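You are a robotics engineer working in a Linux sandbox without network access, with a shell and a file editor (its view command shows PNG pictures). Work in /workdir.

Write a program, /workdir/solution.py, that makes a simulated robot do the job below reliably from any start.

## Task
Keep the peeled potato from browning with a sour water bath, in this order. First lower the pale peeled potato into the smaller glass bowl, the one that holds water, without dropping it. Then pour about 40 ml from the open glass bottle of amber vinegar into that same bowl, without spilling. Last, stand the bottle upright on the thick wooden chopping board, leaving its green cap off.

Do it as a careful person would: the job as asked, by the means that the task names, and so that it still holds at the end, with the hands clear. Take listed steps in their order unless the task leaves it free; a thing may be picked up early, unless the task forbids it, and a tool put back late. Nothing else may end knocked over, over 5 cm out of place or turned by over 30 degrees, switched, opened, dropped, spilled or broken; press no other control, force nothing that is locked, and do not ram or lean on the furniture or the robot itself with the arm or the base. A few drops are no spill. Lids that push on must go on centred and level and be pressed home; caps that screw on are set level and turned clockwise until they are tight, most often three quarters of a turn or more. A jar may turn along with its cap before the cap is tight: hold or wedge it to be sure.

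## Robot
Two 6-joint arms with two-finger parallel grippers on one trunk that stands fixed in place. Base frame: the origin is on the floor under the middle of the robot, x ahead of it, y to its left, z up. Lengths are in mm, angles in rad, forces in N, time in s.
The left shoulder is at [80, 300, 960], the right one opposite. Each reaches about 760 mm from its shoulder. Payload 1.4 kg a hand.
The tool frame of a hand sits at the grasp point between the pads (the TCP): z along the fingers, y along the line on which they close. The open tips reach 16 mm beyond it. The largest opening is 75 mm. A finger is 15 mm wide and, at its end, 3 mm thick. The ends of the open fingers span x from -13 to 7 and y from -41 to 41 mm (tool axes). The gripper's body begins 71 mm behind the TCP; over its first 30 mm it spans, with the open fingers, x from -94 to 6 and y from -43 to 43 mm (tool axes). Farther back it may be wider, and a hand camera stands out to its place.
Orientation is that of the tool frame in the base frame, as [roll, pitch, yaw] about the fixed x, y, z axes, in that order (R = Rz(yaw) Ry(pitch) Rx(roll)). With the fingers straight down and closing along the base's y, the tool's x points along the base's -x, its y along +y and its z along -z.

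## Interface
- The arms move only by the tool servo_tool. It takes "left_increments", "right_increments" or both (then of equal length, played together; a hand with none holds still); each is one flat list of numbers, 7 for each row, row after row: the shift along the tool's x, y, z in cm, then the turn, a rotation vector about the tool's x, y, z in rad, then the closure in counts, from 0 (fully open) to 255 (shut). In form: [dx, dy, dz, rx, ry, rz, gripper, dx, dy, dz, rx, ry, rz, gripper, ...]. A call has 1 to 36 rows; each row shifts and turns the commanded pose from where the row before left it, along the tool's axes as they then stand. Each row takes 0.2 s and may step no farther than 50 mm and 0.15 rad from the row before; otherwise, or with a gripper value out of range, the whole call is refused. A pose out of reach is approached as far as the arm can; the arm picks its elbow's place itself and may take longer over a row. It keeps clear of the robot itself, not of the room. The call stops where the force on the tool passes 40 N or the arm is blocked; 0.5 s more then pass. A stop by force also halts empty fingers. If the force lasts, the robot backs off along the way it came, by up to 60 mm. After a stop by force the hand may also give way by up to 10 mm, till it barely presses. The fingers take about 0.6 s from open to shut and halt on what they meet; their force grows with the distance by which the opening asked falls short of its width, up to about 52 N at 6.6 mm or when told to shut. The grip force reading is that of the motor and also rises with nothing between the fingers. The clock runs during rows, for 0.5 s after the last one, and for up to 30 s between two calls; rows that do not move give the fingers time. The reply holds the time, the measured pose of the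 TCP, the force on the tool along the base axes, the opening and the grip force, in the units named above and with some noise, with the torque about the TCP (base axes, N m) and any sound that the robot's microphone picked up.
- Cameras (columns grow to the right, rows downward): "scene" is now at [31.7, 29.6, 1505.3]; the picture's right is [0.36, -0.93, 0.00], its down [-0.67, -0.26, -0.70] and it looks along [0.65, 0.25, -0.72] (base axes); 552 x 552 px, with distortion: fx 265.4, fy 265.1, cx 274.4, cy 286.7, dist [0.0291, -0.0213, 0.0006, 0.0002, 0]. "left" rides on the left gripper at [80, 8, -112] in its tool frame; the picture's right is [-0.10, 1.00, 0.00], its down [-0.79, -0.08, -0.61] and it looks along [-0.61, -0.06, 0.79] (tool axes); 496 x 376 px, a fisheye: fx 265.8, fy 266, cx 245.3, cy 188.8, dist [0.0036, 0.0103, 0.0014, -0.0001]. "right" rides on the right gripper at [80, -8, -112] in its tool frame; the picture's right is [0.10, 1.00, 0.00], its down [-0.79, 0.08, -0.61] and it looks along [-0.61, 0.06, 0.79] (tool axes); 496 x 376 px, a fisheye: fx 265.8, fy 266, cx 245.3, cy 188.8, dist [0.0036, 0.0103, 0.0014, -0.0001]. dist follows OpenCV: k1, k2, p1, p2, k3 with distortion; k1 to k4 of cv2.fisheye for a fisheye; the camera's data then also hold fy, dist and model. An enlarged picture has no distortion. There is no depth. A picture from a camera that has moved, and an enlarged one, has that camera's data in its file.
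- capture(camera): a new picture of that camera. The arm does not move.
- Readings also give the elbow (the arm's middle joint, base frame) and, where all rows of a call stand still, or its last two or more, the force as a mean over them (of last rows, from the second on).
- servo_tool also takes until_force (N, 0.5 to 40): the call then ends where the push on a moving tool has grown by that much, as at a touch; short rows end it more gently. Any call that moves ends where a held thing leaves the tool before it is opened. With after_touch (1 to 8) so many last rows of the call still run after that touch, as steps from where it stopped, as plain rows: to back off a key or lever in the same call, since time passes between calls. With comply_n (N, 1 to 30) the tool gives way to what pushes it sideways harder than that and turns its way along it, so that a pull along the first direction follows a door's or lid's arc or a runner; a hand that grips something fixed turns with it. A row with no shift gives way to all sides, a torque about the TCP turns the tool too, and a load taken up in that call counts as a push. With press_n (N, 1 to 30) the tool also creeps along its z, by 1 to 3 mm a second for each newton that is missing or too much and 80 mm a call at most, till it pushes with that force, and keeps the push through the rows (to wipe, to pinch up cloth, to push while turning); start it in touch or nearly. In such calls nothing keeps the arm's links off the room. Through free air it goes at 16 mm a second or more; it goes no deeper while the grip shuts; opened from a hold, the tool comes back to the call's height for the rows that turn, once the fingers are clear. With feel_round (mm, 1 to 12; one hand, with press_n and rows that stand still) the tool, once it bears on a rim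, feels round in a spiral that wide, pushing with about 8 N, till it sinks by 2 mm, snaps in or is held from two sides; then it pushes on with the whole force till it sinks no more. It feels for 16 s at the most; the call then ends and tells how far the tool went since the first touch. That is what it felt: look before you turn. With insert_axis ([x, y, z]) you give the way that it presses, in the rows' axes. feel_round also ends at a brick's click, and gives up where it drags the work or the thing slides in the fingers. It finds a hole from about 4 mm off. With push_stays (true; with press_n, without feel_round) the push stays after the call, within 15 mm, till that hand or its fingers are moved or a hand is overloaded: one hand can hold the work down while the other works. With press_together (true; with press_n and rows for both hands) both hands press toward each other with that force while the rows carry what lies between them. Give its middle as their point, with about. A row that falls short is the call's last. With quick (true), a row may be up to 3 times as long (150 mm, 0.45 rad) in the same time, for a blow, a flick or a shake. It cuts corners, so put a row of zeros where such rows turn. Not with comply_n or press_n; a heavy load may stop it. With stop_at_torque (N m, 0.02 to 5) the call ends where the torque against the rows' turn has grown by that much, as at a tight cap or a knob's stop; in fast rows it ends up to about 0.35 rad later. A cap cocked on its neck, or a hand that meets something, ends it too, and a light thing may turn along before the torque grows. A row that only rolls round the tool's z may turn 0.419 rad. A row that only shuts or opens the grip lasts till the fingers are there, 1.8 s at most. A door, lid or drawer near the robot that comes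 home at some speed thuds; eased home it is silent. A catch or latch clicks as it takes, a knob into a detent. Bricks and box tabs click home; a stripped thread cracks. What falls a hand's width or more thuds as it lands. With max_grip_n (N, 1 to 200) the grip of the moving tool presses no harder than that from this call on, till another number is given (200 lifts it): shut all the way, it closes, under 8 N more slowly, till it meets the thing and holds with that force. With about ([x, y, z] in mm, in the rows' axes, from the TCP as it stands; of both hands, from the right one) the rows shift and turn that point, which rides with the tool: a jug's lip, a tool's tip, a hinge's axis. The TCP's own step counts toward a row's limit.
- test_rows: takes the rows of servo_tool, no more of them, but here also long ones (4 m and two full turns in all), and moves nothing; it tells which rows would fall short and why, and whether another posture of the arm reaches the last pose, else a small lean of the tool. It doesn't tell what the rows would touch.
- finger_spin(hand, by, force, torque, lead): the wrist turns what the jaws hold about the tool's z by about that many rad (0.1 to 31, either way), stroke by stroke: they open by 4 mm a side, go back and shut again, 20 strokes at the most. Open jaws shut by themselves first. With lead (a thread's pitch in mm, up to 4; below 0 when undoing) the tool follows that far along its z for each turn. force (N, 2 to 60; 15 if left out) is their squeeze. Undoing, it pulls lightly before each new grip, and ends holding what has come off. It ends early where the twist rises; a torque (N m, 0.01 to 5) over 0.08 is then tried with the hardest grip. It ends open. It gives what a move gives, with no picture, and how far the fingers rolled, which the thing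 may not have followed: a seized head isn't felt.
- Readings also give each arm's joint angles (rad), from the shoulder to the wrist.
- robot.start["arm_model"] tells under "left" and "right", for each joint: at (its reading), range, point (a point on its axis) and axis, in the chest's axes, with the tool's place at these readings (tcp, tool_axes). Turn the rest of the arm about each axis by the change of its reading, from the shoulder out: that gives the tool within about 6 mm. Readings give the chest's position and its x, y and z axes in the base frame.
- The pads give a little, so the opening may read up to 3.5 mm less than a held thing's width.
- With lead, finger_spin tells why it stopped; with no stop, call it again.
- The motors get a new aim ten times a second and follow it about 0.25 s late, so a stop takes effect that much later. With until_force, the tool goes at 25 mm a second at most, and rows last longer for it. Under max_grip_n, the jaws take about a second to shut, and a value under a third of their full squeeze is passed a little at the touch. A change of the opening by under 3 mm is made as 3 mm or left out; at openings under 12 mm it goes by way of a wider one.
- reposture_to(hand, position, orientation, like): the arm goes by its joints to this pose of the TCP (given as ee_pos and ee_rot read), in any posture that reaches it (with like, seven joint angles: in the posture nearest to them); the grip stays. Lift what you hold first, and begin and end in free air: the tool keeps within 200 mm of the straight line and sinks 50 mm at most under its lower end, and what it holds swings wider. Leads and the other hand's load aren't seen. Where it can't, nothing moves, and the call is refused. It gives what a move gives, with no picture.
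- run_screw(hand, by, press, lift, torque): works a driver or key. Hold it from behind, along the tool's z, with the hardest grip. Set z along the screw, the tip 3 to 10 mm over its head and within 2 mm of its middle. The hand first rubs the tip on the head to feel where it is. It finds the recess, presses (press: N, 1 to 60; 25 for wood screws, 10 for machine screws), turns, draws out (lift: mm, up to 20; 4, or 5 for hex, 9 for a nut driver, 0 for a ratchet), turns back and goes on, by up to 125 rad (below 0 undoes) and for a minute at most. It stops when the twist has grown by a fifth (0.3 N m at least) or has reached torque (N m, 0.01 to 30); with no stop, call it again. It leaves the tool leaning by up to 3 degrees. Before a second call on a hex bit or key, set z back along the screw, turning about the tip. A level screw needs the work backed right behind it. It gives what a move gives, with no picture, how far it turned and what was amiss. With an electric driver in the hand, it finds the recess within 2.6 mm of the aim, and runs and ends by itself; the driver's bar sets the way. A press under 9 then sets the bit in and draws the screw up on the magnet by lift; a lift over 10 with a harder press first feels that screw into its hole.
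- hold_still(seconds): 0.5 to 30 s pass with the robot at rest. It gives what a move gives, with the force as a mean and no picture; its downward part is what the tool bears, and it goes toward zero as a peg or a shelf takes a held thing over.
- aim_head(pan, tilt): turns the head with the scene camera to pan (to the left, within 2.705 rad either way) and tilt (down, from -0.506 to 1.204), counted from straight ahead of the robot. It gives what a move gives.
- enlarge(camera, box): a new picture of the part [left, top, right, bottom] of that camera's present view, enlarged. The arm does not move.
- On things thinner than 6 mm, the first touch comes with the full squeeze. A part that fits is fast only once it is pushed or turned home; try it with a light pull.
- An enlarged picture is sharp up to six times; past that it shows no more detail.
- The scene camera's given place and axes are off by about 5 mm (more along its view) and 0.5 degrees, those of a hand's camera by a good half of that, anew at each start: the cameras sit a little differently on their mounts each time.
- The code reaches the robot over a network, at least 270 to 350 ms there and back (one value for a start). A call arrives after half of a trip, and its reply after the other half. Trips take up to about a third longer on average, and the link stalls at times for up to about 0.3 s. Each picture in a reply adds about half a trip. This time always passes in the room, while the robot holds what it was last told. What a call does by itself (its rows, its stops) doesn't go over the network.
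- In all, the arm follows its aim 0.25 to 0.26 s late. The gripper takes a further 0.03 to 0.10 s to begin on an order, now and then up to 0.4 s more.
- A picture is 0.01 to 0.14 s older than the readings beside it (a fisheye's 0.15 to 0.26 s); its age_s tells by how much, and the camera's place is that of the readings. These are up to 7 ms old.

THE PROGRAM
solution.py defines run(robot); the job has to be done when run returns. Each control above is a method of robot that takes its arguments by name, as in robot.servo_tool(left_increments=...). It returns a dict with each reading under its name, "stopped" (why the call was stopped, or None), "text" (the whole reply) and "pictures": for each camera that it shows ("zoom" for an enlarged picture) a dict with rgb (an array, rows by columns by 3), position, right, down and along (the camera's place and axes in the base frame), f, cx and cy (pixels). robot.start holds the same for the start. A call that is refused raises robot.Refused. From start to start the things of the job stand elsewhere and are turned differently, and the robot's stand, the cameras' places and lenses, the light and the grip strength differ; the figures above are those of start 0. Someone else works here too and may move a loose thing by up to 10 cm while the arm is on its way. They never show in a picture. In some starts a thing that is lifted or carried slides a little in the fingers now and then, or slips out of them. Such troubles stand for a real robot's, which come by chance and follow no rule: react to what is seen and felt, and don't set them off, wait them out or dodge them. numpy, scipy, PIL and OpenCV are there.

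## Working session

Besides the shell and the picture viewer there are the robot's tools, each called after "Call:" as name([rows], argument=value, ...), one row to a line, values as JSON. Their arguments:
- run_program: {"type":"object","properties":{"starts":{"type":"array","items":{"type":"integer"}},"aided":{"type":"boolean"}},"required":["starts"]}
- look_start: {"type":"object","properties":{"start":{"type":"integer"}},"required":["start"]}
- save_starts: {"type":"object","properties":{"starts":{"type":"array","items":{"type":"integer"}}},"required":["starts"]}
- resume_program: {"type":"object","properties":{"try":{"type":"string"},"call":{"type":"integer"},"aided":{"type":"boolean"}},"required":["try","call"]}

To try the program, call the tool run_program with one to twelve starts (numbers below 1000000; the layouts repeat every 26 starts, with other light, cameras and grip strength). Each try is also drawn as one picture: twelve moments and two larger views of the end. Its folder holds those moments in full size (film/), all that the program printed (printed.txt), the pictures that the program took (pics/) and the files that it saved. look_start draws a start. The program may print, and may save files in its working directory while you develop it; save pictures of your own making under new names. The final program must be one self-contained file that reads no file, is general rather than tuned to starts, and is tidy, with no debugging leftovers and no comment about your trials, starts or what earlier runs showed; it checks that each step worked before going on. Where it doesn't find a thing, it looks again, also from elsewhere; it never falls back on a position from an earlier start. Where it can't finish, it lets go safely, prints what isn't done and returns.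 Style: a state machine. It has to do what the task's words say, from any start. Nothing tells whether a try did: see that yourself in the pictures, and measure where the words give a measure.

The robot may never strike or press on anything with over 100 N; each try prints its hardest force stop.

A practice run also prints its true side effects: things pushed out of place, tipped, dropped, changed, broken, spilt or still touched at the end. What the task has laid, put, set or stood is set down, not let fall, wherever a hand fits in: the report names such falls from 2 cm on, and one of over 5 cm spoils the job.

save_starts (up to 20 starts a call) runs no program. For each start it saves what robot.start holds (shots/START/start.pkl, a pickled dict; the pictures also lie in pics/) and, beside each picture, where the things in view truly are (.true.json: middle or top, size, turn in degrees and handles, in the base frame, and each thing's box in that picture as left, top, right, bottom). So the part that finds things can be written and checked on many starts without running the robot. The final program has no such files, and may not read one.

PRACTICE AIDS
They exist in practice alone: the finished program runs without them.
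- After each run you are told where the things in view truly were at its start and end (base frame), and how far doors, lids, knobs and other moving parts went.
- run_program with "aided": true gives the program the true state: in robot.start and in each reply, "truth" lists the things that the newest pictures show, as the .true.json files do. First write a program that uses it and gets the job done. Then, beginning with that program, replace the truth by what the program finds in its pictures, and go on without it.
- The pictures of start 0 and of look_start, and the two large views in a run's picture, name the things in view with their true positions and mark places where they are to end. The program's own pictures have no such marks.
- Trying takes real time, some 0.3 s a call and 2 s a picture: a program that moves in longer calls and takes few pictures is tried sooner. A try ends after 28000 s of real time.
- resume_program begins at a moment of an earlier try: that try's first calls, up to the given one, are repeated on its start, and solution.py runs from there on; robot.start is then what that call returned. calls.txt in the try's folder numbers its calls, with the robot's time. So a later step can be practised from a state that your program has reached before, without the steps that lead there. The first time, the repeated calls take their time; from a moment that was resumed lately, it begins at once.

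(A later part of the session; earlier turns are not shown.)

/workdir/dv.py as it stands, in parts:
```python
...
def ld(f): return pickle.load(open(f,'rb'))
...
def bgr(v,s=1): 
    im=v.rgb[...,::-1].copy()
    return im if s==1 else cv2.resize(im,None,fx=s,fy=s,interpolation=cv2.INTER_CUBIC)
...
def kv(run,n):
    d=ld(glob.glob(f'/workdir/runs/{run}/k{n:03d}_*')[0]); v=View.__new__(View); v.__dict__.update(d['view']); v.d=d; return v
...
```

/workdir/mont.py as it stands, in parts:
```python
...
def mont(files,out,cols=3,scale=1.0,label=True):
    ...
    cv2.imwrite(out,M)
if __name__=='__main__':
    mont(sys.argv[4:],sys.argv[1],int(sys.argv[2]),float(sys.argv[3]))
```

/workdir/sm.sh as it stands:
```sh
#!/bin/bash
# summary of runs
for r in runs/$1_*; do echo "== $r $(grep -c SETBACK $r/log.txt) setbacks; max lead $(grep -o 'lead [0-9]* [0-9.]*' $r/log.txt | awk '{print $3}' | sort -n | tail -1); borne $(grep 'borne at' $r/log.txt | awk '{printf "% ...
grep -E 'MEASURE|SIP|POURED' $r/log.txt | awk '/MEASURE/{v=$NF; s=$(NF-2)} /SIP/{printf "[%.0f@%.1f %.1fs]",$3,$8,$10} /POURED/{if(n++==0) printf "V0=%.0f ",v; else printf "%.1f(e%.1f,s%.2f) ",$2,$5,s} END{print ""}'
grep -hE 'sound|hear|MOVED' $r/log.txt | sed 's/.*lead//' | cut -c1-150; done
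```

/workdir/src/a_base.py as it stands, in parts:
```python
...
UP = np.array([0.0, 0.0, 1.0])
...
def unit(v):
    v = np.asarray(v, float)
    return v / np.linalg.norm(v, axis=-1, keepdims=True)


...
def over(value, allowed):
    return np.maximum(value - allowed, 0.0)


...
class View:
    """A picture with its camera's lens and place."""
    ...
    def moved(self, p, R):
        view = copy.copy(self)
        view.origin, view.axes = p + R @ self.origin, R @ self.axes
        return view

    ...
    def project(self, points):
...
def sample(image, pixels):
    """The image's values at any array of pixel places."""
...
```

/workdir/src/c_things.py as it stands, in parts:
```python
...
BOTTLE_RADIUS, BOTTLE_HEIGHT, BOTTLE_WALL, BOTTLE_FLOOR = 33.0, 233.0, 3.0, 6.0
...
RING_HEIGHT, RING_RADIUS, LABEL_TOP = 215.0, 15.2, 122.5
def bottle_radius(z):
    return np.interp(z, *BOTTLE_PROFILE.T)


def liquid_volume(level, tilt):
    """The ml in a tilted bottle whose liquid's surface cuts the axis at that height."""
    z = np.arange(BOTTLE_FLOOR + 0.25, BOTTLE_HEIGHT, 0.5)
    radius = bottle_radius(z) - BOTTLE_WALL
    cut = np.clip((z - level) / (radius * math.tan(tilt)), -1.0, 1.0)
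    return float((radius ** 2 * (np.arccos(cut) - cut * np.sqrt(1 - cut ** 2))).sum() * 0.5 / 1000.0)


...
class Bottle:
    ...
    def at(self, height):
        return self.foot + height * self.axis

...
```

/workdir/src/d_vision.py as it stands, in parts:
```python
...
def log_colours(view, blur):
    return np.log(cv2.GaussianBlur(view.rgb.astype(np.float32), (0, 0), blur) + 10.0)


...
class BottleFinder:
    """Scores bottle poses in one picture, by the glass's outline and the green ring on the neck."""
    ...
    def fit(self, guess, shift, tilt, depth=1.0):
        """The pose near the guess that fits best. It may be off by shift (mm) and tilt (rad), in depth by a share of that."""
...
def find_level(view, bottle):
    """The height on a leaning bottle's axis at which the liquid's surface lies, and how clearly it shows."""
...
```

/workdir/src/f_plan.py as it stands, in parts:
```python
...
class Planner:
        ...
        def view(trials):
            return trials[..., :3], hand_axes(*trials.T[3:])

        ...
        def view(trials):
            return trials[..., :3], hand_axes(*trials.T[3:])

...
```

```bash
cd /workdir && ./sm.sh 031; for s in 42 73; do echo == $s; grep -E 'MEASURE|SIP|SETBACK|^level' runs/031_start$s/log.txt | head -50 | cut -c1-200; done
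```

```text
== runs/031_start42 12 setbacks; max lead 0.17; borne 0 -2 -0 -1 -1 -1 -0 ; grips 51.2 62.7 62.4 62.7 61.9 61.9 61.6 
V0=355 [9@78.3 1.5s]14.2(e4.5,s0.34) [18@78.3 3.3s]13.9(e4.1,s0.27) [18@78.8 3.3s]23.8(e3.4,s0.42) [14@79.4 4.4s]26.5(e2.4,s0.43) [13@80.2 5.5s]24.5(e2.0,s0.43) [14@80.7 5.7s]
== runs/031_start44 0 setbacks; max lead 0.16; borne 0 4 ; grips 52.8 61.7 
V0=355 [9@77.5 8.0s]-0.5(e2.3,s0.22) [9@79.0 3.8s]5.3(e2.0,s0.26) [24@81.1 2.8s]23.4(e1.5,s0.52) [14@81.0 7.0s]53.1(e2.3,s0.42) 
== runs/031_start55 0 setbacks; max lead 0.18; borne 2 2 1 0 ; grips 51.5 53.2 63.8 64.1 
V0=354 [9@77.5 8.1s]0.6(e2.3,s0.35) [9@79.1 4.2s]-0.2(e1.1,s0.35) [9@79.9 8.0s]13.1(e1.4,s0.41) [18@81.2 4.5s]10.7(e1.0,s0.49) [20@81.6 5.0s]16.1(e-0.1,s0.53) [16@83.0 3.2s]35.6(e0.1,s0.55) [4@82.9 1.5s]40.1(e0.1,s0.55) 
== runs/031_start61 3 setbacks; max lead 0.21; borne -2 2 0 -8 ; grips 52.4 62.9 62.4 63.5 
V0=358 [9@77.5 6.2s]-1.4(e2.3,s0.37) [9@78.6 6.0s]0.3(e1.1,s0.36) [9@80.6 1.5s]-1.4(e-0.1,s0.36) [9@81.2 3.9s]12.4(e0.3,s0.35) [19@82.6 2.6s]6.9(e-0.1,s0.43) [23@83.0 3.0s]18.7(e-1.0,s0.54) [15@83.9 2.5s]35.2(e-0.8,s0.57) [4@82.8 8.0s]34.7(e-1.2,s0.56) [5@83.7 3.4s]43.0(e-0.9,s0.56) 
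== runs/031_start64 0 setbacks; max lead 0.18; borne -2 -2 4 ; grips 52.8 51.4 64.0 
V0=355 [9@77.7 4.8s]0.3(e2.3,s0.34) [9@79.2 3.3s]0.6(e1.1,s0.35) [9@80.3 4.6s]1.4(e-0.1,s0.35) [9@82.2 1.5s]11.7(e0.2,s0.45) [19@82.4 4.5s]24.0(e-0.4,s0.55) [14@83.1 4.4s]33.3(e-0.8,s0.80) [6@83.5 2.8s]44.3(e-0.3,s0.53) 
== runs/031_start73 12 setbacks; max lead 0.19; borne -0 -1 -1 -1 -1 -1 -0 ; grips 52.6 64.2 65.2 64.0 65.0 64.8 64.8 
V0=360 [9@77.7 3.5s]16.2(e4.1,s0.41) [16@78.0 5.8s]15.2(e3.7,s0.41) [17@78.7 3.9s]
== 42
level 134.2 0.294 0.287
MEASURE slid [ 0.   0.1 -0. ] [ 0. -0. -0.] 0.859 0.686 tilt 39.552 level 134.153 0.294 V 355.019
SIP want 9.0 tilt 77.843 reached 78.311 78.311 for 1.5 lip [-9.7 15.7 82.3]
level 128.4 0.339 0.132
MEASURE slid [ 0.3 -0.   1.1] [ 0.   0.1 -0. ] 0.855 0.712 tilt 38.949 level 128.432 0.339 V 340.772
SIP want 17.677 tilt 78.178 reached 78.32 78.32 for 3.3 lip [-9.2 15.9 81.7]
level 133.8 0.305 0.279
MEASURE slid [-0.6  0.  -0.4] [ 0.  -0.1 -0. ] 0.868 0.688 tilt 39.112 level 134.052 0.305 V 354.868
level 134.4 0.034 0.002
MEASURE slid [ 0. -0. -0.] [ 0.  0. -0.] 0.62 0.652 tilt 51.603 level 133.5 0.034 V 349.753
level 128.2 0.271 0.205
MEASURE slid [-0.  0.  0.] [-0. -0.  0.] 0.861 0.627 tilt 30.217 level 128.163 0.271 V 341.069
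SIP want 17.885 tilt 78.58 reached 78.757 78.757 for 3.3 lip [-10.7  14.3  81.9]
level 124.2 0.425 0.29
MEASURE slid [ 0.8  0.  -0.1] [ 0.  -0.1 -0. ] 0.852 0.678 tilt 31.112 level 124.531 0.425 V 331.265
SIP want 14.0 tilt 79.405 reached 79.359 79.36 for 4.4 lip [-10.4  14.7  79.1]
level 123.2 0.432 0.303
MEASURE slid [ 0.  -0.   0.5] [ 0.   0.1 -0. ] 0.852 0.662 tilt 31.408 level 123.517 0.432 V 328.499
SIP want 12.98 tilt 80.438 reached 80.234 80.25 for 5.5 lip [-10.   14.9  77.1]
level 124.0 0.431 0.283
MEASURE slid [-0.2 -0.1  0.1] [ 0.  0. -0.] 0.854 0.664 tilt 31.473 level 124.262 0.431 V 330.515
SIP want 14.0 tilt 80.831 reached 80.605 80.66 for 5.7 lip [-10.8  13.2  76.6]
level 129.6 0.34 0.12
MEASURE slid [-1.2 -0.1 -0.4] [ 0.  0. -0.] 0.872 0.653 tilt 31.41 level 129.368 0.34 V 344.142
SETBACK the vinegar's level is not to be seen
level 129.4 0.328 0.199
MEASURE slid [ 0.   0.1 -0. ] [ 0.  0. -0.] 0.828 0.706 tilt 38.161 level 129.285 0.328 V 343.081
level 132.2 0.07 0.022
MEASURE slid [ 0.  0. -0.] [ 0.  0. -0.] 0.609 0.672 tilt 51.504 level 133.121 0.07 V 348.91
level 130.2 0.376 0.114
MEASURE slid [-0.  0. -0.] [-0. -0.  0.] 0.855 0.636 tilt 30.448 level 130.173 0.376 V 346.348
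SETBACK the vinegar's level is not to be seen
level 130.8 0.346 0.13
MEASURE slid [ 0. -0. -0.] [-0.  0.  0.] 0.824 0.684 tilt 40.082 level 130.394 0.346 V 345.575
level 132.0 0.052 0.0
MEASURE slid [-0.1  0.1 -0. ] [ 0. -0. -0.] 0.585 0.611 tilt 51.732 level 131.716 0.052 V 345.508
level 130.2 0.324 0.093
MEASURE slid [ 0.1 -0.  -0. ] [-0. -0.  0.] 0.84 0.639 tilt 31.214 level 129.872 0.324 V 345.482
SETBACK the vinegar's level is not to be seen
level 131.0 0.325 0.121
MEASURE slid [-0.1  0.   0. ] [ 0.  0. -0.] 0.826 0.682 tilt 40.3 level 130.519 0.325 V 345.85
level 134.8 0.082 0.023
MEASURE slid [-0.   0.1 -0. ] [-0. -0.  0.] 0.756 0.616 tilt 52.924 level 135.396 0.082 V 353.516
level 130.2 0.319 0.073
MEASURE slid [0.  0.1 0. ] [ 0.  0. -0.] 0.833 0.644 tilt 31.081 level 129.856 0.319 V 345.453
SETBACK the vinegar's level is not to be seen
level 130.0 0.327 0.213
MEASURE slid [-0.  -0.   0.1] [-0. -0.  0.] 0.825 0.705 tilt 39.24 level 130.0 0.327 V 344.729
level 135.2 0.155 0.006
MEASURE slid [-0.  0.  0.] [ 0.  0. -0.] 0.616 0.677 tilt 52.331 level 135.841 0.155 V 354.817
== 73
level 136.0 0.37 0.25
MEASURE slid [-0. -0.  0.] [-0.  0.  0.] 0.793 0.606 tilt 38.922 level 136.133 0.37 V 359.966
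SIP want 9.0 tilt 77.609 reached 77.689 77.689 for 3.5 lip [-11.   14.2  85.4]
level 129.6 0.407 0.354
MEASURE slid [ 0.1  0.1 -0.6] [ 0.  0. -0.] 0.805 0.606 tilt 39.832 level 129.675 0.407 V 343.801
SIP want 16.334 tilt 78.307 reached 78.045 78.045 for 5.8 lip [-12.5  13.   84. ]
level 130.0 0.412 0.35
MEASURE slid [-0.3  0.   0.1] [-0.   0.1  0. ] 0.82 0.616 tilt 40.139 level 130.074 0.412 V 344.756
SIP want 17.003 tilt 78.715 reached 78.711 78.711 for 3.9 lip [-11.2  12.7  83.3]
level 134.8 0.403 0.239
MEASURE slid [-0.4  0.  -0.5] [ 0. -0. -0.] 0.8 0.595 tilt 39.864 level 135.043 0.403 V 357.118
level 135.8 0.431 0.187
MEASURE slid [-0.  0. -0.] [-0.  0.  0.] 0.738 0.656 tilt 51.497 level 136.002 0.431 V 355.574
level 135.4 0.348 0.205
MEASURE slid [ 0.   0.1 -0. ] [ 0.  0. -0.] 0.818 0.586 tilt 31.362 level 135.506 0.348 V 359.852
SETBACK the vinegar's level is not to be seen
level 134.2 0.394 0.238
MEASURE slid [ 0.   0.1 -0. ] [ 0.  0. -0.] 0.838 0.624 tilt 39.863 level 134.307 0.394 V 355.329
level 136.6 0.439 0.182
MEASURE slid [-0.   0.1 -0. ] [ 0.  0. -0.] 0.733 0.661 tilt 51.696 level 136.874 0.439 V 357.464
level 136.6 0.366 0.191
MEASURE slid [-0.1  0.1 -0.1] [ 0. -0. -0.] 0.785 0.57 tilt 31.05 level 136.753 0.366 V 362.985
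SETBACK the vinegar's level is not to be seen
level 134.8 0.411 0.245
MEASURE slid [0. 0. 0.] [ 0.  0. -0.] 0.819 0.63 tilt 41.116 level 135.089 0.411 V 356.933
level 135.2 0.45 0.16
MEASURE slid [ 0.   0.1 -0. ] [ 0. -0. -0.] 0.49 0.68 tilt 52.97 level 135.451 0.45 V 353.619
level 134.0 0.378 0.202
MEASURE slid [ 0. -0.  0.] [ 0.  0. -0.] 0.884 0.583 tilt 32.461 level 134.126 0.378 V 356.236
SETBACK the vinegar's level is not to be seen
level 135.0 0.418 0.239
MEASURE slid [-0.   0.1  0. ] [-0. -0.  0.] 0.819 0.642 tilt 41.281 level 135.243 0.418 V 357.262
level 135.6 0.456 0.158
MEASURE slid [-0.1  0.1  0.1] [ 0.  0. -0.] 0.504 0.684 tilt 53.027 level 135.798 0.456 V 354.38
level 134.2 0.374 0.192
MEASURE slid [ 0. -0.  0.] [ 0. -0. -0.] 0.871 0.589 tilt 32.553 level 134.42 0.374 V 356.959
SETBACK the vinegar's level is not to be seen
level 133.8 0.387 0.247
MEASURE slid [-0.   0.1  0. ] [ 0.  0. -0.] 0.853 0.664 tilt 40.376 level 133.935 0.387 V 354.305
level 136.6 0.439 0.144
MEASURE slid [ 0. -0. -0.] [-0.  0.  0.] 0.751 0.622 tilt 52.846 level 136.703 0.439 V 356.515
level 133.6 0.344 0.222
MEASURE slid [-0.   0.1  0. ] [ 0. -0. -0.] 0.868 0.619 tilt 32.055 level 133.684 0.344 V 355.181
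SETBACK the vinegar's level is not to be seen
level 134.4 0.393 0.253
MEASURE slid [0. 0. 0.] [-0.  0.  0.] 0.829 0.655 tilt 40.728 level 134.69 0.393 V 356.061
level 136.0 0.452 0.117
MEASURE slid [-0.  0. -0.] [ 0.  0. -0.] 0.755 0.633 tilt 52.764 level 136.172 0.452 V 355.357
level 133.4 0.347 0.209
MEASURE slid [-0.  0. -0.] [-0. -0.  0.] 0.858 0.607 tilt 32.045 level 133.651 0.347 V 355.101
```

```bash
cd /workdir && cat mont.py; ls runs/031_start42 | head -60; cat > t33.py <<'E'
from dv import *
def measures(run):
    out=[]
    for f in sorted(glob.glob(f'/workdir/runs/{run}/k*_holder.pkl')):
        n=int(os.path.basename(f)[1:4]); h=ld(f); v=kv(run,n-1)
        held=Bottle(h['held']['foot'],h['held']['axis'])
        out.append((n,v,h,held))
    return out
if __name__=='__main__':
    run=sys.argv[1]; M=measures(run); ims=[]
    for n,v,h,held in M[int(sys.argv[2]):int(sys.argv[3])]:
        im=bgr(v); cv2.putText(im,str(n),(5,20),0,0.7,(0,255,255),2); ims.append(im)
    print(ims[0].shape)
    rows=[np.hstack(ims[i:i+3]+[ims[0]*0]*(3-len(ims[i:i+3]))) for i in range(0,len(ims),3)]
    cv2.imwrite('dbg/m.png',np.vstack(rows))
E
python3 t33.py 031_start42 0 9
```

```text
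import sys, cv2, numpy as np, glob, os
def mont(files,out,cols=3,scale=1.0,label=True):
    ims=[]
    for f in files:
        im=cv2.imread(f) if isinstance(f,str) else f
        if scale!=1: im=cv2.resize(im,None,fx=scale,fy=scale,interpolation=cv2.INTER_AREA if scale<1 else cv2.INTER_CUBIC)
        if label and isinstance(f,str): cv2.putText(im,os.path.basename(f)[:-4],(5,16),0,.5,(0,255,255),1)
        ims.append(im)
    H=max(i.shape[0] for i in ims); W=max(i.shape[1] for i in ims)
    rows=(len(ims)+cols-1)//cols
    M=np.zeros((H*rows,W*cols,3),np.uint8)
    for k,i in enumerate(ims): M[k//cols*H:k//cols*H+i.shape[0],k%cols*W:k%cols*W+i.shape[1]]=i
    cv2.imwrite(out,M)
if __name__=='__main__':
    mont(sys.argv[4:],sys.argv[1],int(sys.argv[2]),float(sys.argv[3]))
calls.txt
film
film.png
joints.txt
k001_head.pkl
k002_zoom.pkl
k003_zoom.pkl
k004_zoom.pkl
k005_zoom.pkl
k006_left.pkl
k007_left.pkl
k008_left.pkl
k009_left.pkl
k010_zoom.pkl
k011_left.pkl
k012_left.pkl
k013_head.pkl
k014_zoom.pkl
k015_zoom.pkl
k016_zoom.pkl
k017_zoom.pkl
k018_right.pkl
k019_left.pkl
k020_left.pkl
k021_left.pkl
k022_left.pkl
k023_left.pkl
k024_zoom.pkl
k025_right.pkl
k026_holder.pkl
k027_zoom.pkl
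k028_right.pkl
k029_holder.pkl
k030_zoom.pkl
k031_right.pkl
k032_holder.pkl
k033_zoom.pkl
k034_right.pkl
k035_holder.pkl
k036_zoom.pkl
k037_right.pkl
k038_holder.pkl
k039_zoom.pkl
k040_right.pkl
k041_holder.pkl
k042_zoom.pkl
k043_right.pkl
k044_holder.pkl
k045_zoom.pkl
k046_right.pkl
k047_holder.pkl
k048_zoom.pkl
k049_right.pkl
k050_holder.pkl
k051_zoom.pkl
k052_right.pkl
k053_holder.pkl
k054_zoom.pkl
k055_right.pkl
k056_holder.pkl
(496, 496, 3)
```

View /workdir/dbg/m.png

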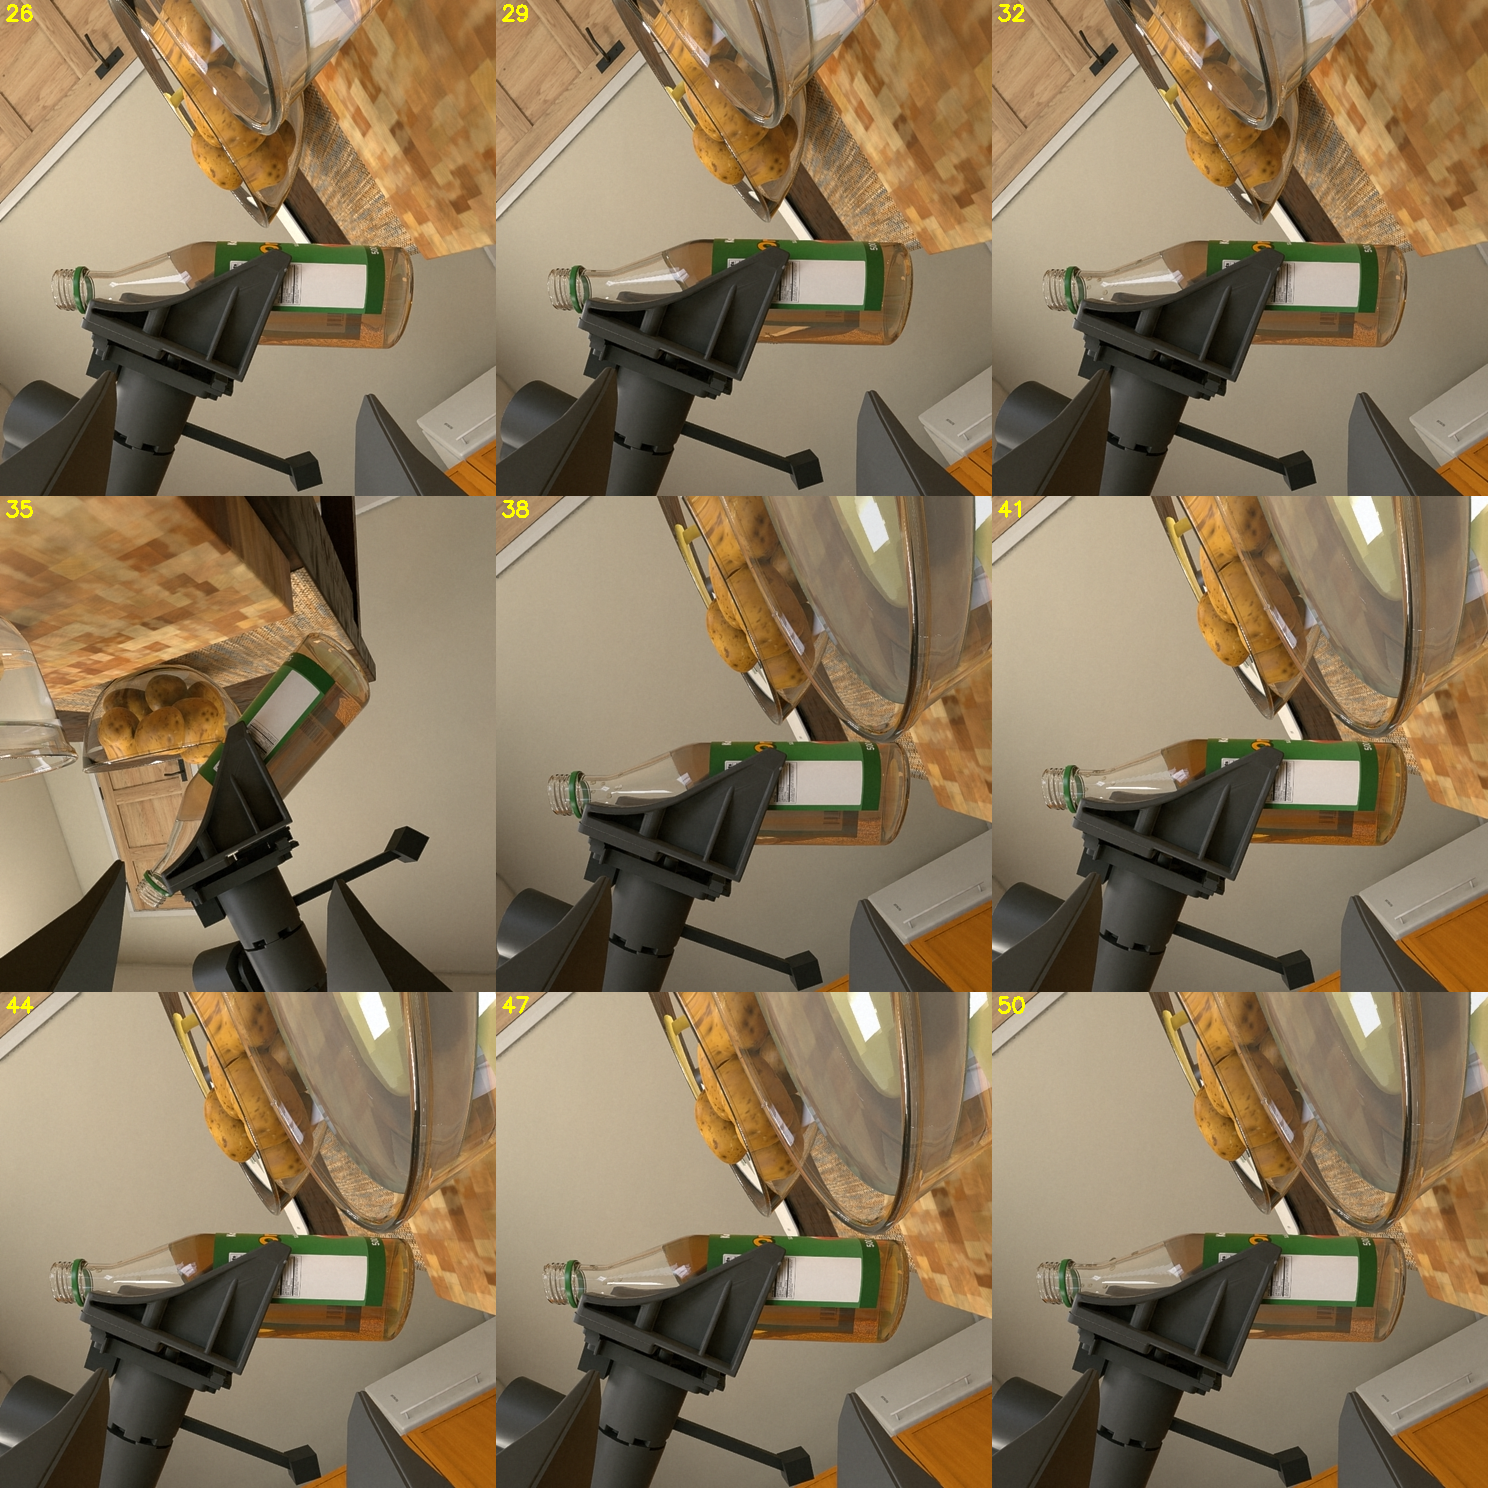

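```bash
cd /workdir && cat > t34.py <<'E'
from t33 import *
def fitted(run,a=0,b=99):
    out=[];sighted=None;lastpose=None
    for n,v,h,held in measures(run)[a:b]:
        F=BottleFinder(v)
        bt,ring,outl=F.fit(held.moved(*h['pose']),12.0,0.035,0.5)
        bt,ring,outl=F.fit(bt,3.0,0.02,0.03)
        out.append((n,v,h,bt))
    return out
def rect(v,bt,s=6,half=45):
    # upright rectified view of the shoulder, in the vertical plane through the axis
    c=bt.at(145.0); way=unit(bt.axis*[1,1,0])
    x=np.arange(-half,half,1/s); X,Y=np.meshgrid(x,x)
    P=c+X[...,None]*way-Y[...,None]*UP
    return cv2.remap(bgr(v),v.project(P).astype(np.float32),None,cv2.INTER_CUBIC),c
if __name__=='__main__':
    ims=[]
    for n,v,h,bt in fitted(sys.argv[1],int(sys.argv[2]),int(sys.argv[3])):
        im,c=rect(v,bt,5); lev,seen=find_level(v,bt)
        y=int((45-(bt.at(lev)[2]-c[2]))*5); cv2.line(im,(400,y),(450,y),(0,255,255),1)
        cv2.putText(im,'%d L%.1f s%.2f V%.0f dz%.0f'%(n,lev,seen,liquid_volume(lev,bt.tilt),v.origin[2]-bt.at(lev)[2]),(5,20),0,0.6,(0,255,255),2); ims.append(im)
    mont(ims,'dbg/m.png',4)
E
python3 t34.py 031_start42 0 12
```

```text
(no output)
```

View /workdir/dbg/m.png

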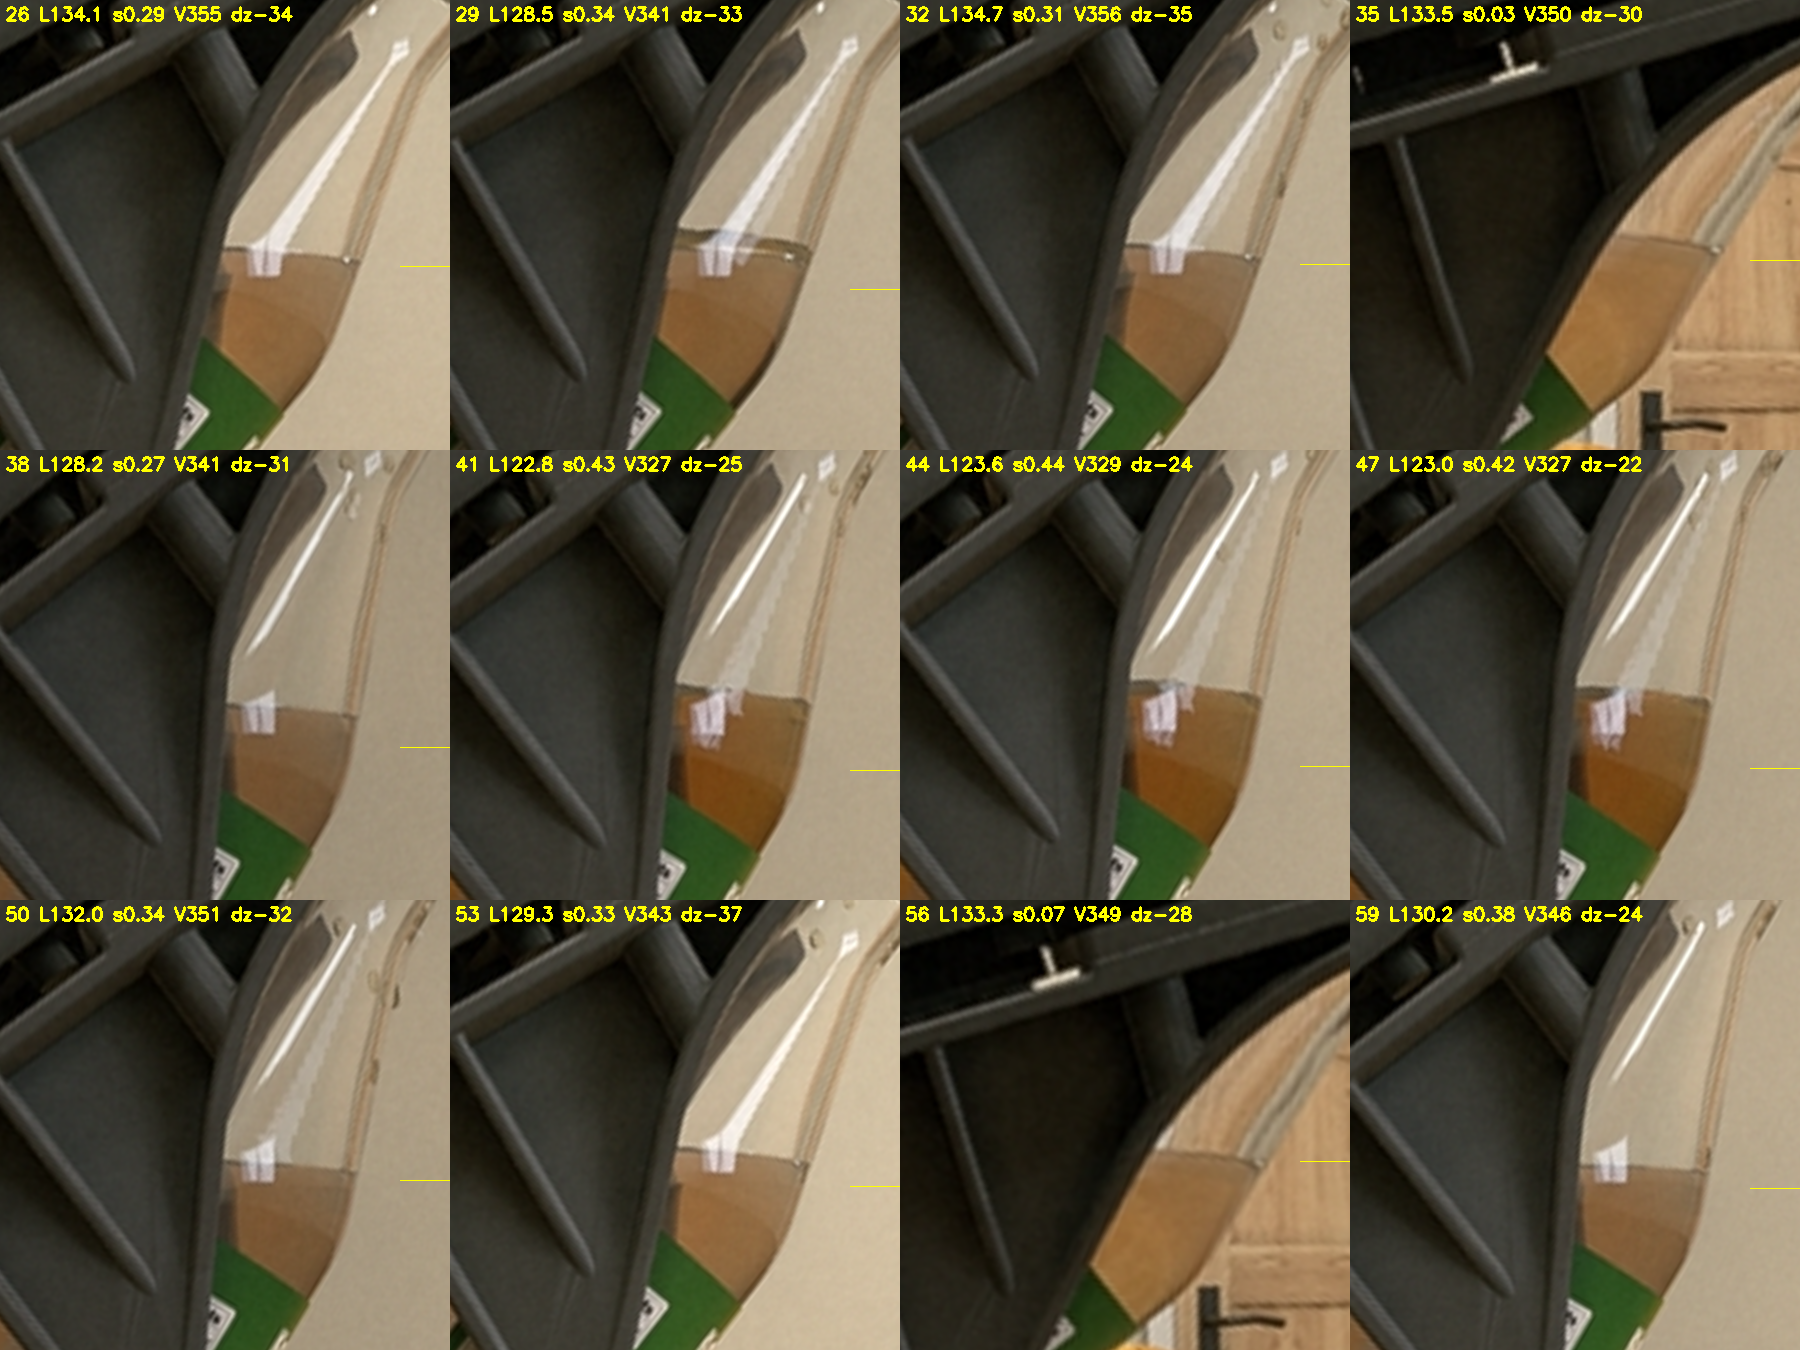

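```bash
cd /workdir && for d in runs/*; do n=$(ls $d/k*_holder.pkl 2>/dev/null | wc -l); [ $n -gt 0 ] && echo -n "$(basename $d):$n "; done; echo; cat > t35.py <<'E'
from t34 import *
from multiprocessing import Pool
def job(run):
    try: return run,[(n,vars(v),h,vars(bt)) for n,v,h,bt in fitted(run)]
    except Exception as e: return run,[]
if __name__=='__main__':
    runs=sorted({os.path.basename(os.path.dirname(f)) for f in glob.glob('runs/*/k*_holder.pkl')})
    with Pool(2) as p: D=dict(p.map(job,runs,1))
    pickle.dump(D,open('levels.pkl','wb')); print({k:len(v) for k,v in D.items()})
E
time OMP_NUM_THREADS=1 python3 t35.py
```

```text
011_start2:7 012_start2:4 013_start0:5 013_start1:6 013_start10:4 013_start7:1 026_start12:1 026_start3:1 026_start36:4 026_start7:6 029_start29:6 029_start30:3 029_start38:5 029_start45:5 029_start47:7 031_start42:42 031_start44:5 031_start55:8 031_start61:16 031_start64:8 031_start73:39 
{'011_start2': 7, '012_start2': 4, '013_start0': 5, '013_start1': 6, '013_start10': 4, '013_start7': 1, '026_start12': 1, '026_start3': 1, '026_start36': 4, '026_start7': 6, '029_start29': 6, '029_start30': 3, '029_start38': 5, '029_start45': 5, '029_start47': 7, '031_start42': 42, '031_start44': 5, '031_start55': 8, '031_start61': 16, '031_start64': 8, '031_start73': 39}
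real	1m54.445s
user	2m33.578s
sys	0m7.754s
```

```bash
cd /workdir && cat > t36.py <<'E'
from t34 import *
D=ld('levels.pkl')
def items(run):
    for n,vd,h,b in D[run]:
        v=View.__new__(View); v.__dict__.update(vd); yield n,v,h,Bottle(b['foot'],b['axis'])
if __name__=='__main__':
    ims=[]
    for spec in sys.argv[1:]:
        run,a,b=spec.split(':')
        for n,v,h,bt in list(items(run))[int(a):int(b)]:
            im,c=rect(v,bt,3.3); lev,seen=find_level(v,bt)
            y=int((45-(bt.at(lev)[2]-c[2]))*3.3); cv2.line(im,(260,y),(300,y),(0,255,255),1)
            cv2.putText(im,'%s %d L%.1f s%.2f V%.0f'%(run[9:],n,lev,seen,liquid_volume(lev,bt.tilt)),(5,20),0,0.5,(0,255,255),1); ims.append(im)
    mont(ims,'dbg/m.png',6)
E
python3 t36.py 031_start44:0:6 031_start55:0:8 031_start61:0:11 031_start73:0:6
```

```text
(no output)
```

View /workdir/dbg/m.png

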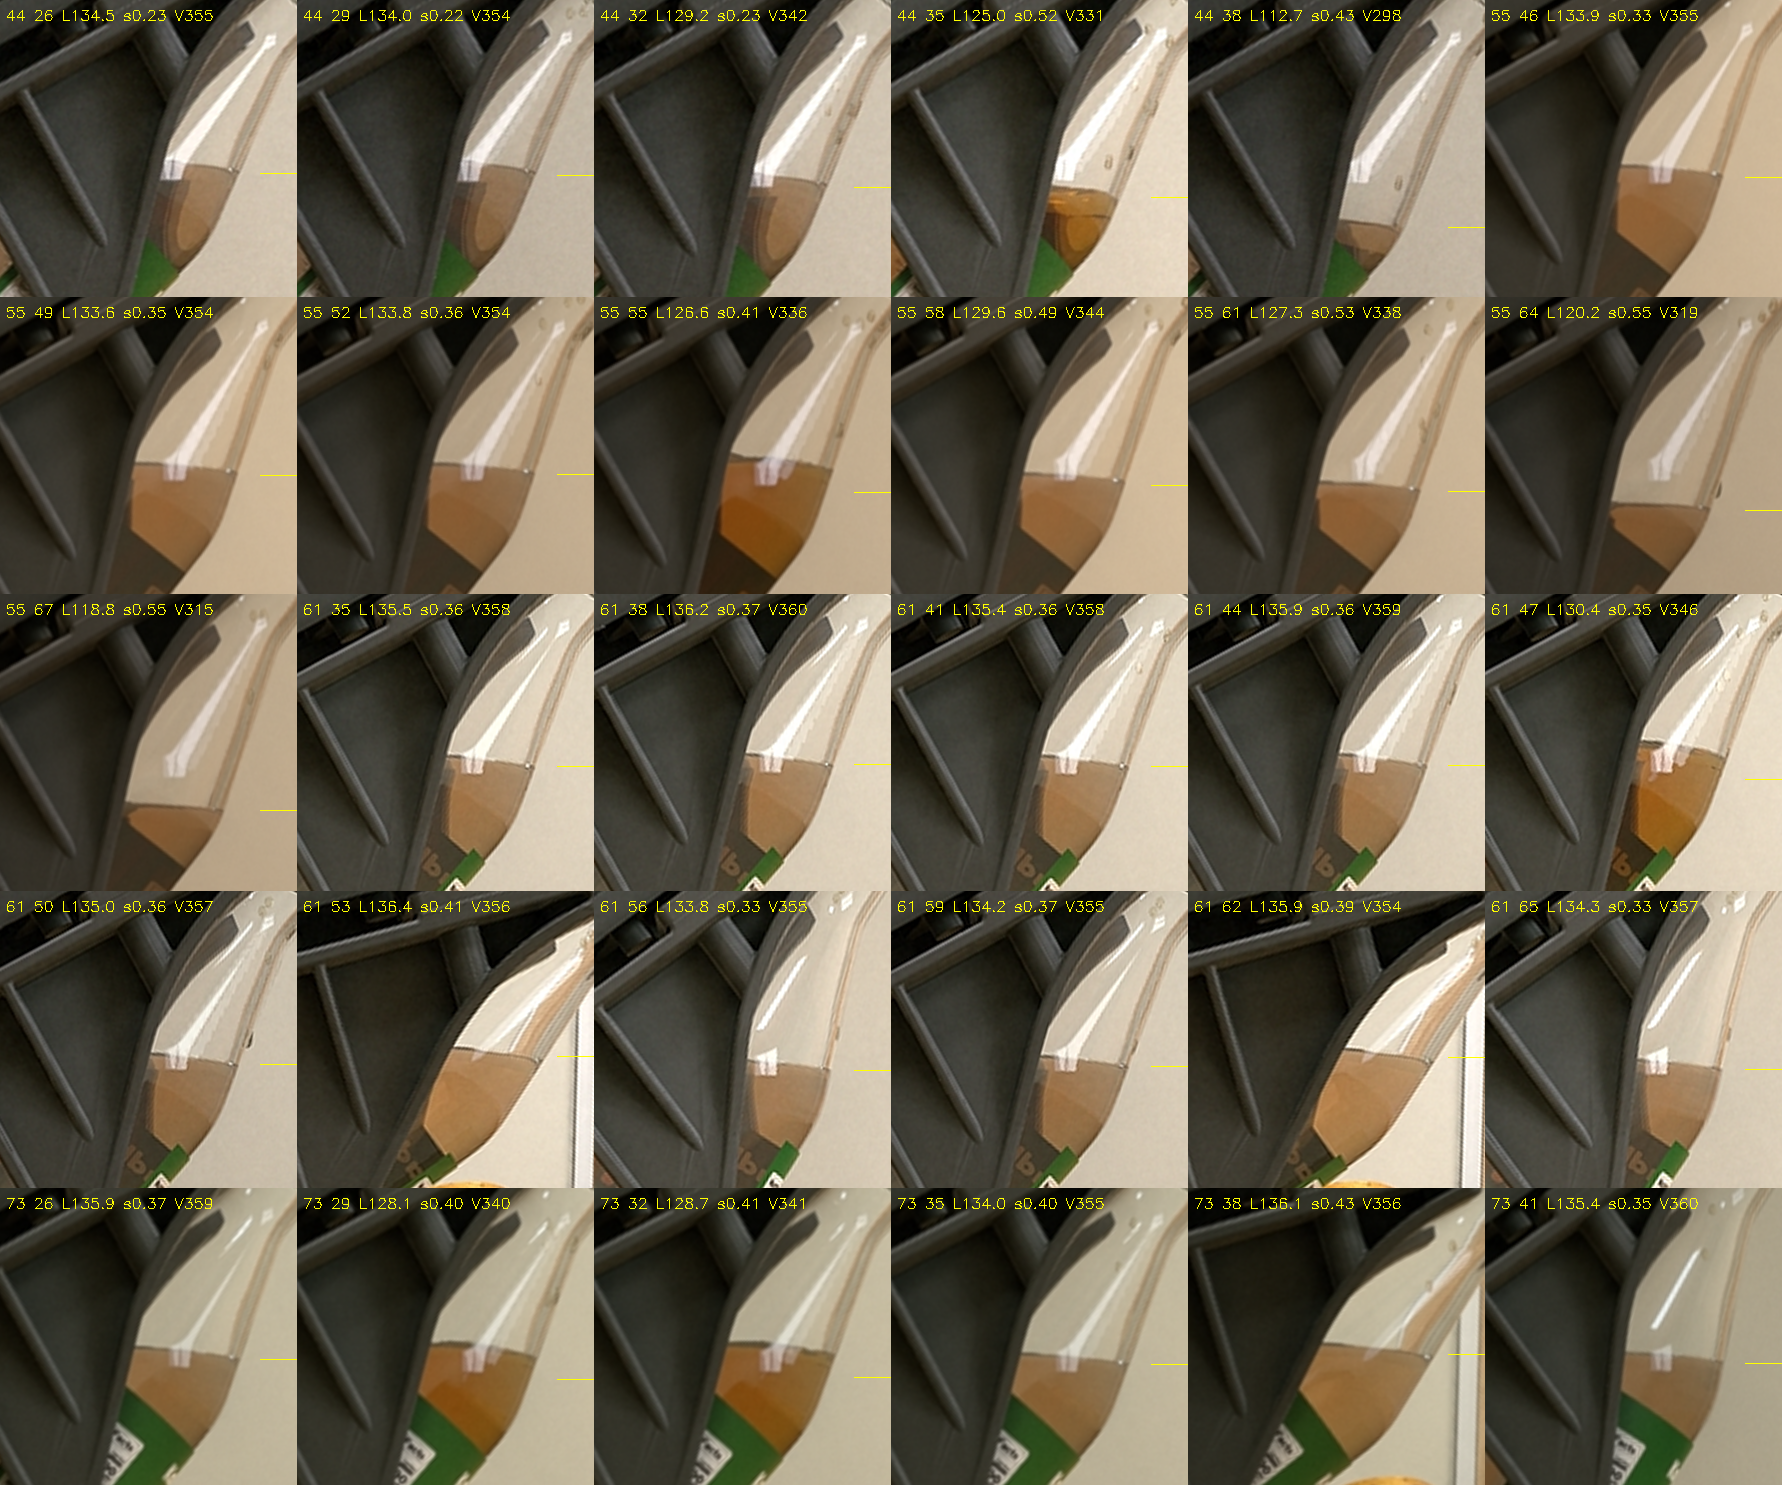

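```bash
cd /workdir && cat > t37.py <<'E'
from t36 import *
def find_level2(view, bottle, dbg=False):
    colours = log_colours(view, 0.6)
    low = unit(bottle.axis * bottle.axis[2] - UP)
    near = np.cross(bottle.axis, low)
    near *= np.sign(near @ (view.origin - bottle.foot))
    levels, share = np.arange(85.0, 175.0, 0.1), np.linspace(0.1, 0.85, 30)
    slope = math.tan(bottle.tilt)
    z = levels[:, None] + 0 * share
    for _ in range(8):
        radius = bottle_radius(z) - BOTTLE_WALL
        z = levels[:, None] + slope * share * radius
    around = share[:, None] * low + np.sqrt(1 - share ** 2)[:, None] * near
    line = bottle.foot + z[..., None] * bottle.axis + radius[..., None] * around
    usable = np.clip((z - LABEL_TOP - 3.0) / 2.0, 0.0, 1.0)
    def at(rise): return sample(colours, view.project(line + rise * UP))
    def mean(x): return (x * usable).sum(-1) / (usable.sum(-1) + 2.0)
    sharp = mean(np.tanh((at(0.6) - at(-0.6))[..., 2] / 0.25))
    red, _, blue = np.moveaxis(at(2.0) - at(-2.0), -1, 0)
    amber = mean(np.tanh(np.minimum(blue, 2*(blue - red)) / 0.3))
    scores = np.sqrt(np.maximum(sharp,0) * np.maximum(amber,0))
    peak = scores.argmax()
    weights = over(sharp, 0.6 * sharp[peak]) * (np.abs(levels - levels[peak]) < 2.0)
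    lev=float(weights @ levels / max(weights.sum(), 1e-9))
    if dbg: return lev, float(scores[peak]), scores[np.abs(levels - levels[peak]) > 3].max(), sharp[peak], amber[peak], (levels,at(0))
    return lev, float(scores[peak])
if __name__=='__main__':
  for run in D:
    s=run+': '
    for n,v,h,bt in items(run):
        lev,seen,sec,sh,am,_=find_level2(v,bt,True); l0,s0=find_level(v,bt)
        s+='%.0f(%.0f|%.2f/%.2f) '%(liquid_volume(lev,bt.tilt),liquid_volume(l0,bt.tilt),seen,sec)
    print(s)
E
python3 t37.py
```

```text
011_start2: 355(355|0.39/0.13) 347(347|0.39/0.15) 320(321|0.36/0.10) 293(293|0.45/0.21) 281(282|0.63/0.27) 313(313|0.26/0.19) 303(302|0.29/0.27) 
012_start2: 358(356|0.69/0.37) 349(346|0.77/0.47) 328(327|0.75/0.47) 315(315|0.87/0.37) 
013_start0: 361(358|0.60/0.33) 359(357|0.65/0.34) 356(348|0.66/0.44) 337(335|0.71/0.39) 321(320|0.82/0.37) 
013_start1: 359(357|0.63/0.33) 354(352|0.64/0.34) 351(348|0.71/0.47) 324(323|0.78/0.39) 322(321|0.77/0.40) 314(313|0.88/0.36) 
013_start10: 360(358|0.64/0.38) 360(358|0.67/0.38) 331(329|0.86/0.44) 320(319|0.88/0.35) 
013_start7: 360(359|0.74/0.37) 
026_start12: 357(356|0.62/0.27) 
026_start3: 360(357|0.58/0.31) 
026_start36: 354(352|0.73/0.39) 331(329|0.88/0.45) 324(323|0.89/0.37) 318(317|0.88/0.38) 
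026_start7: 360(358|0.76/0.33) 360(358|0.75/0.31) 358(356|0.77/0.34) 340(338|0.79/0.41) 327(326|0.80/0.37) 326(324|0.84/0.35) 
029_start29: 356(354|0.53/0.30) 358(356|0.50/0.32) 357(355|0.50/0.30) 358(355|0.58/0.31) 352(349|0.55/0.31) 357(355|0.52/0.32) 
029_start30: 360(359|0.69/0.37) 343(341|0.79/0.37) 321(320|0.83/0.42) 
029_start38: 352(350|0.80/0.38) 356(354|0.80/0.34) 358(356|0.76/0.34) 360(358|0.70/0.32) 358(356|0.78/0.35) 
029_start45: 355(354|0.73/0.39) 356(354|0.75/0.38) 337(335|0.86/0.52) 325(323|0.87/0.46) 320(318|0.86/0.45) 
029_start47: 356(354|0.54/0.24) 359(357|0.57/0.25) 356(353|0.56/0.26) 360(357|0.58/0.26) 354(352|0.65/0.32) 330(329|0.71/0.53) 315(314|0.75/0.39) 
031_start42: 357(355|0.62/0.32) 367(341|0.54/0.33) 359(356|0.62/0.31) 360(350|0.20/0.05) 357(341|0.53/0.34) 367(327|0.60/0.51) 369(329|0.61/0.53) 367(327|0.59/0.51) 354(351|0.63/0.42) 357(343|0.58/0.36) 350(349|0.21/0.10) 354(346|0.65/0.44) 356(346|0.63/0.35) 355(346|0.18/0.10) 356(345|0.56/0.39) 357(346|0.55/0.34) 354(353|0.21/0.10) 357(345|0.53/0.41) 358(345|0.59/0.35) 356(355|0.30/0.09) 358(347|0.54/0.39) 358(345|0.59/0.36) 355(354|0.27/0.12) 358(348|0.54/0.40) 355(342|0.44/0.31) 250(248|0.05/0.00) 357(345|0.44/0.35) 355(341|0.46/0.28) 254(248|0.01/0.00) 357(345|0.43/0.32) 355(343|0.54/0.33) 353(353|0.21/0.07) 353(342|0.58/0.40) 354(343|0.58/0.34) 353(353|0.18/0.07) 354(343|0.54/0.40) 354(345|0.46/0.32) 354(237|0.03/0.00) 353(342|0.41/0.34) 355(342|0.43/0.31) 353(241|0.01/0.00) 354(343|0.39/0.31) 
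031_start44: 356(355|0.48/0.25) 356(354|0.46/0.28) 344(342|0.46/0.27) 332(331|0.60/0.46) 299(298|0.81/0.26) 
031_start55: 357(355|0.74/0.38) 356(354|0.74/0.39) 356(354|0.76/0.36) 361(336|0.59/0.42) 347(344|0.83/0.47) 340(338|0.83/0.43) 320(319|0.89/0.43) 316(315|0.88/0.41) 
031_start61: 359(358|0.61/0.28) 361(360|0.62/0.27) 359(358|0.60/0.28) 360(359|0.61/0.25) 372(346|0.58/0.30) 359(357|0.61/0.33) 357(356|0.54/0.25) 357(355|0.57/0.36) 357(355|0.67/0.36) 355(354|0.52/0.25) 358(357|0.56/0.33) 353(351|0.79/0.41) 345(343|0.88/0.41) 324(323|0.89/0.37) 324(323|0.90/0.39) 315(314|0.88/0.39) 
031_start64: 358(356|0.73/0.37) 359(357|0.72/0.37) 357(355|0.73/0.39) 359(357|0.73/0.35) 350(345|0.79/0.53) 336(334|0.86/0.47) 326(324|0.92/0.74) 314(313|0.84/0.38) 
031_start73: 361(359|0.76/0.34) 366(340|0.62/0.39) 367(341|0.66/0.39) 356(355|0.78/0.37) 357(356|0.71/0.38) 361(360|0.71/0.32) 357(355|0.78/0.35) 359(357|0.72/0.36) 365(363|0.73/0.31) 359(357|0.79/0.35) 355(354|0.75/0.36) 358(356|0.75/0.32) 358(357|0.80/0.35) 356(354|0.76/0.34) 358(357|0.75/0.33) 356(354|0.76/0.35) 358(356|0.63/0.28) 357(355|0.71/0.32) 358(356|0.76/0.34) 357(355|0.61/0.30) 357(355|0.71/0.32) 360(358|0.80/0.34) 354(352|0.74/0.35) 361(359|0.73/0.34) 361(360|0.81/0.34) 354(352|0.77/0.39) 360(358|0.74/0.33) 358(356|0.78/0.35) 357(356|0.71/0.34) 358(356|0.73/0.32) 358(356|0.78/0.35) 359(357|0.73/0.32) 358(356|0.73/0.32) 357(356|0.79/0.35) 357(356|0.72/0.31) 355(354|0.73/0.34) 356(354|0.80/0.34) 357(356|0.71/0.31) 356(355|0.74/0.35) 
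```

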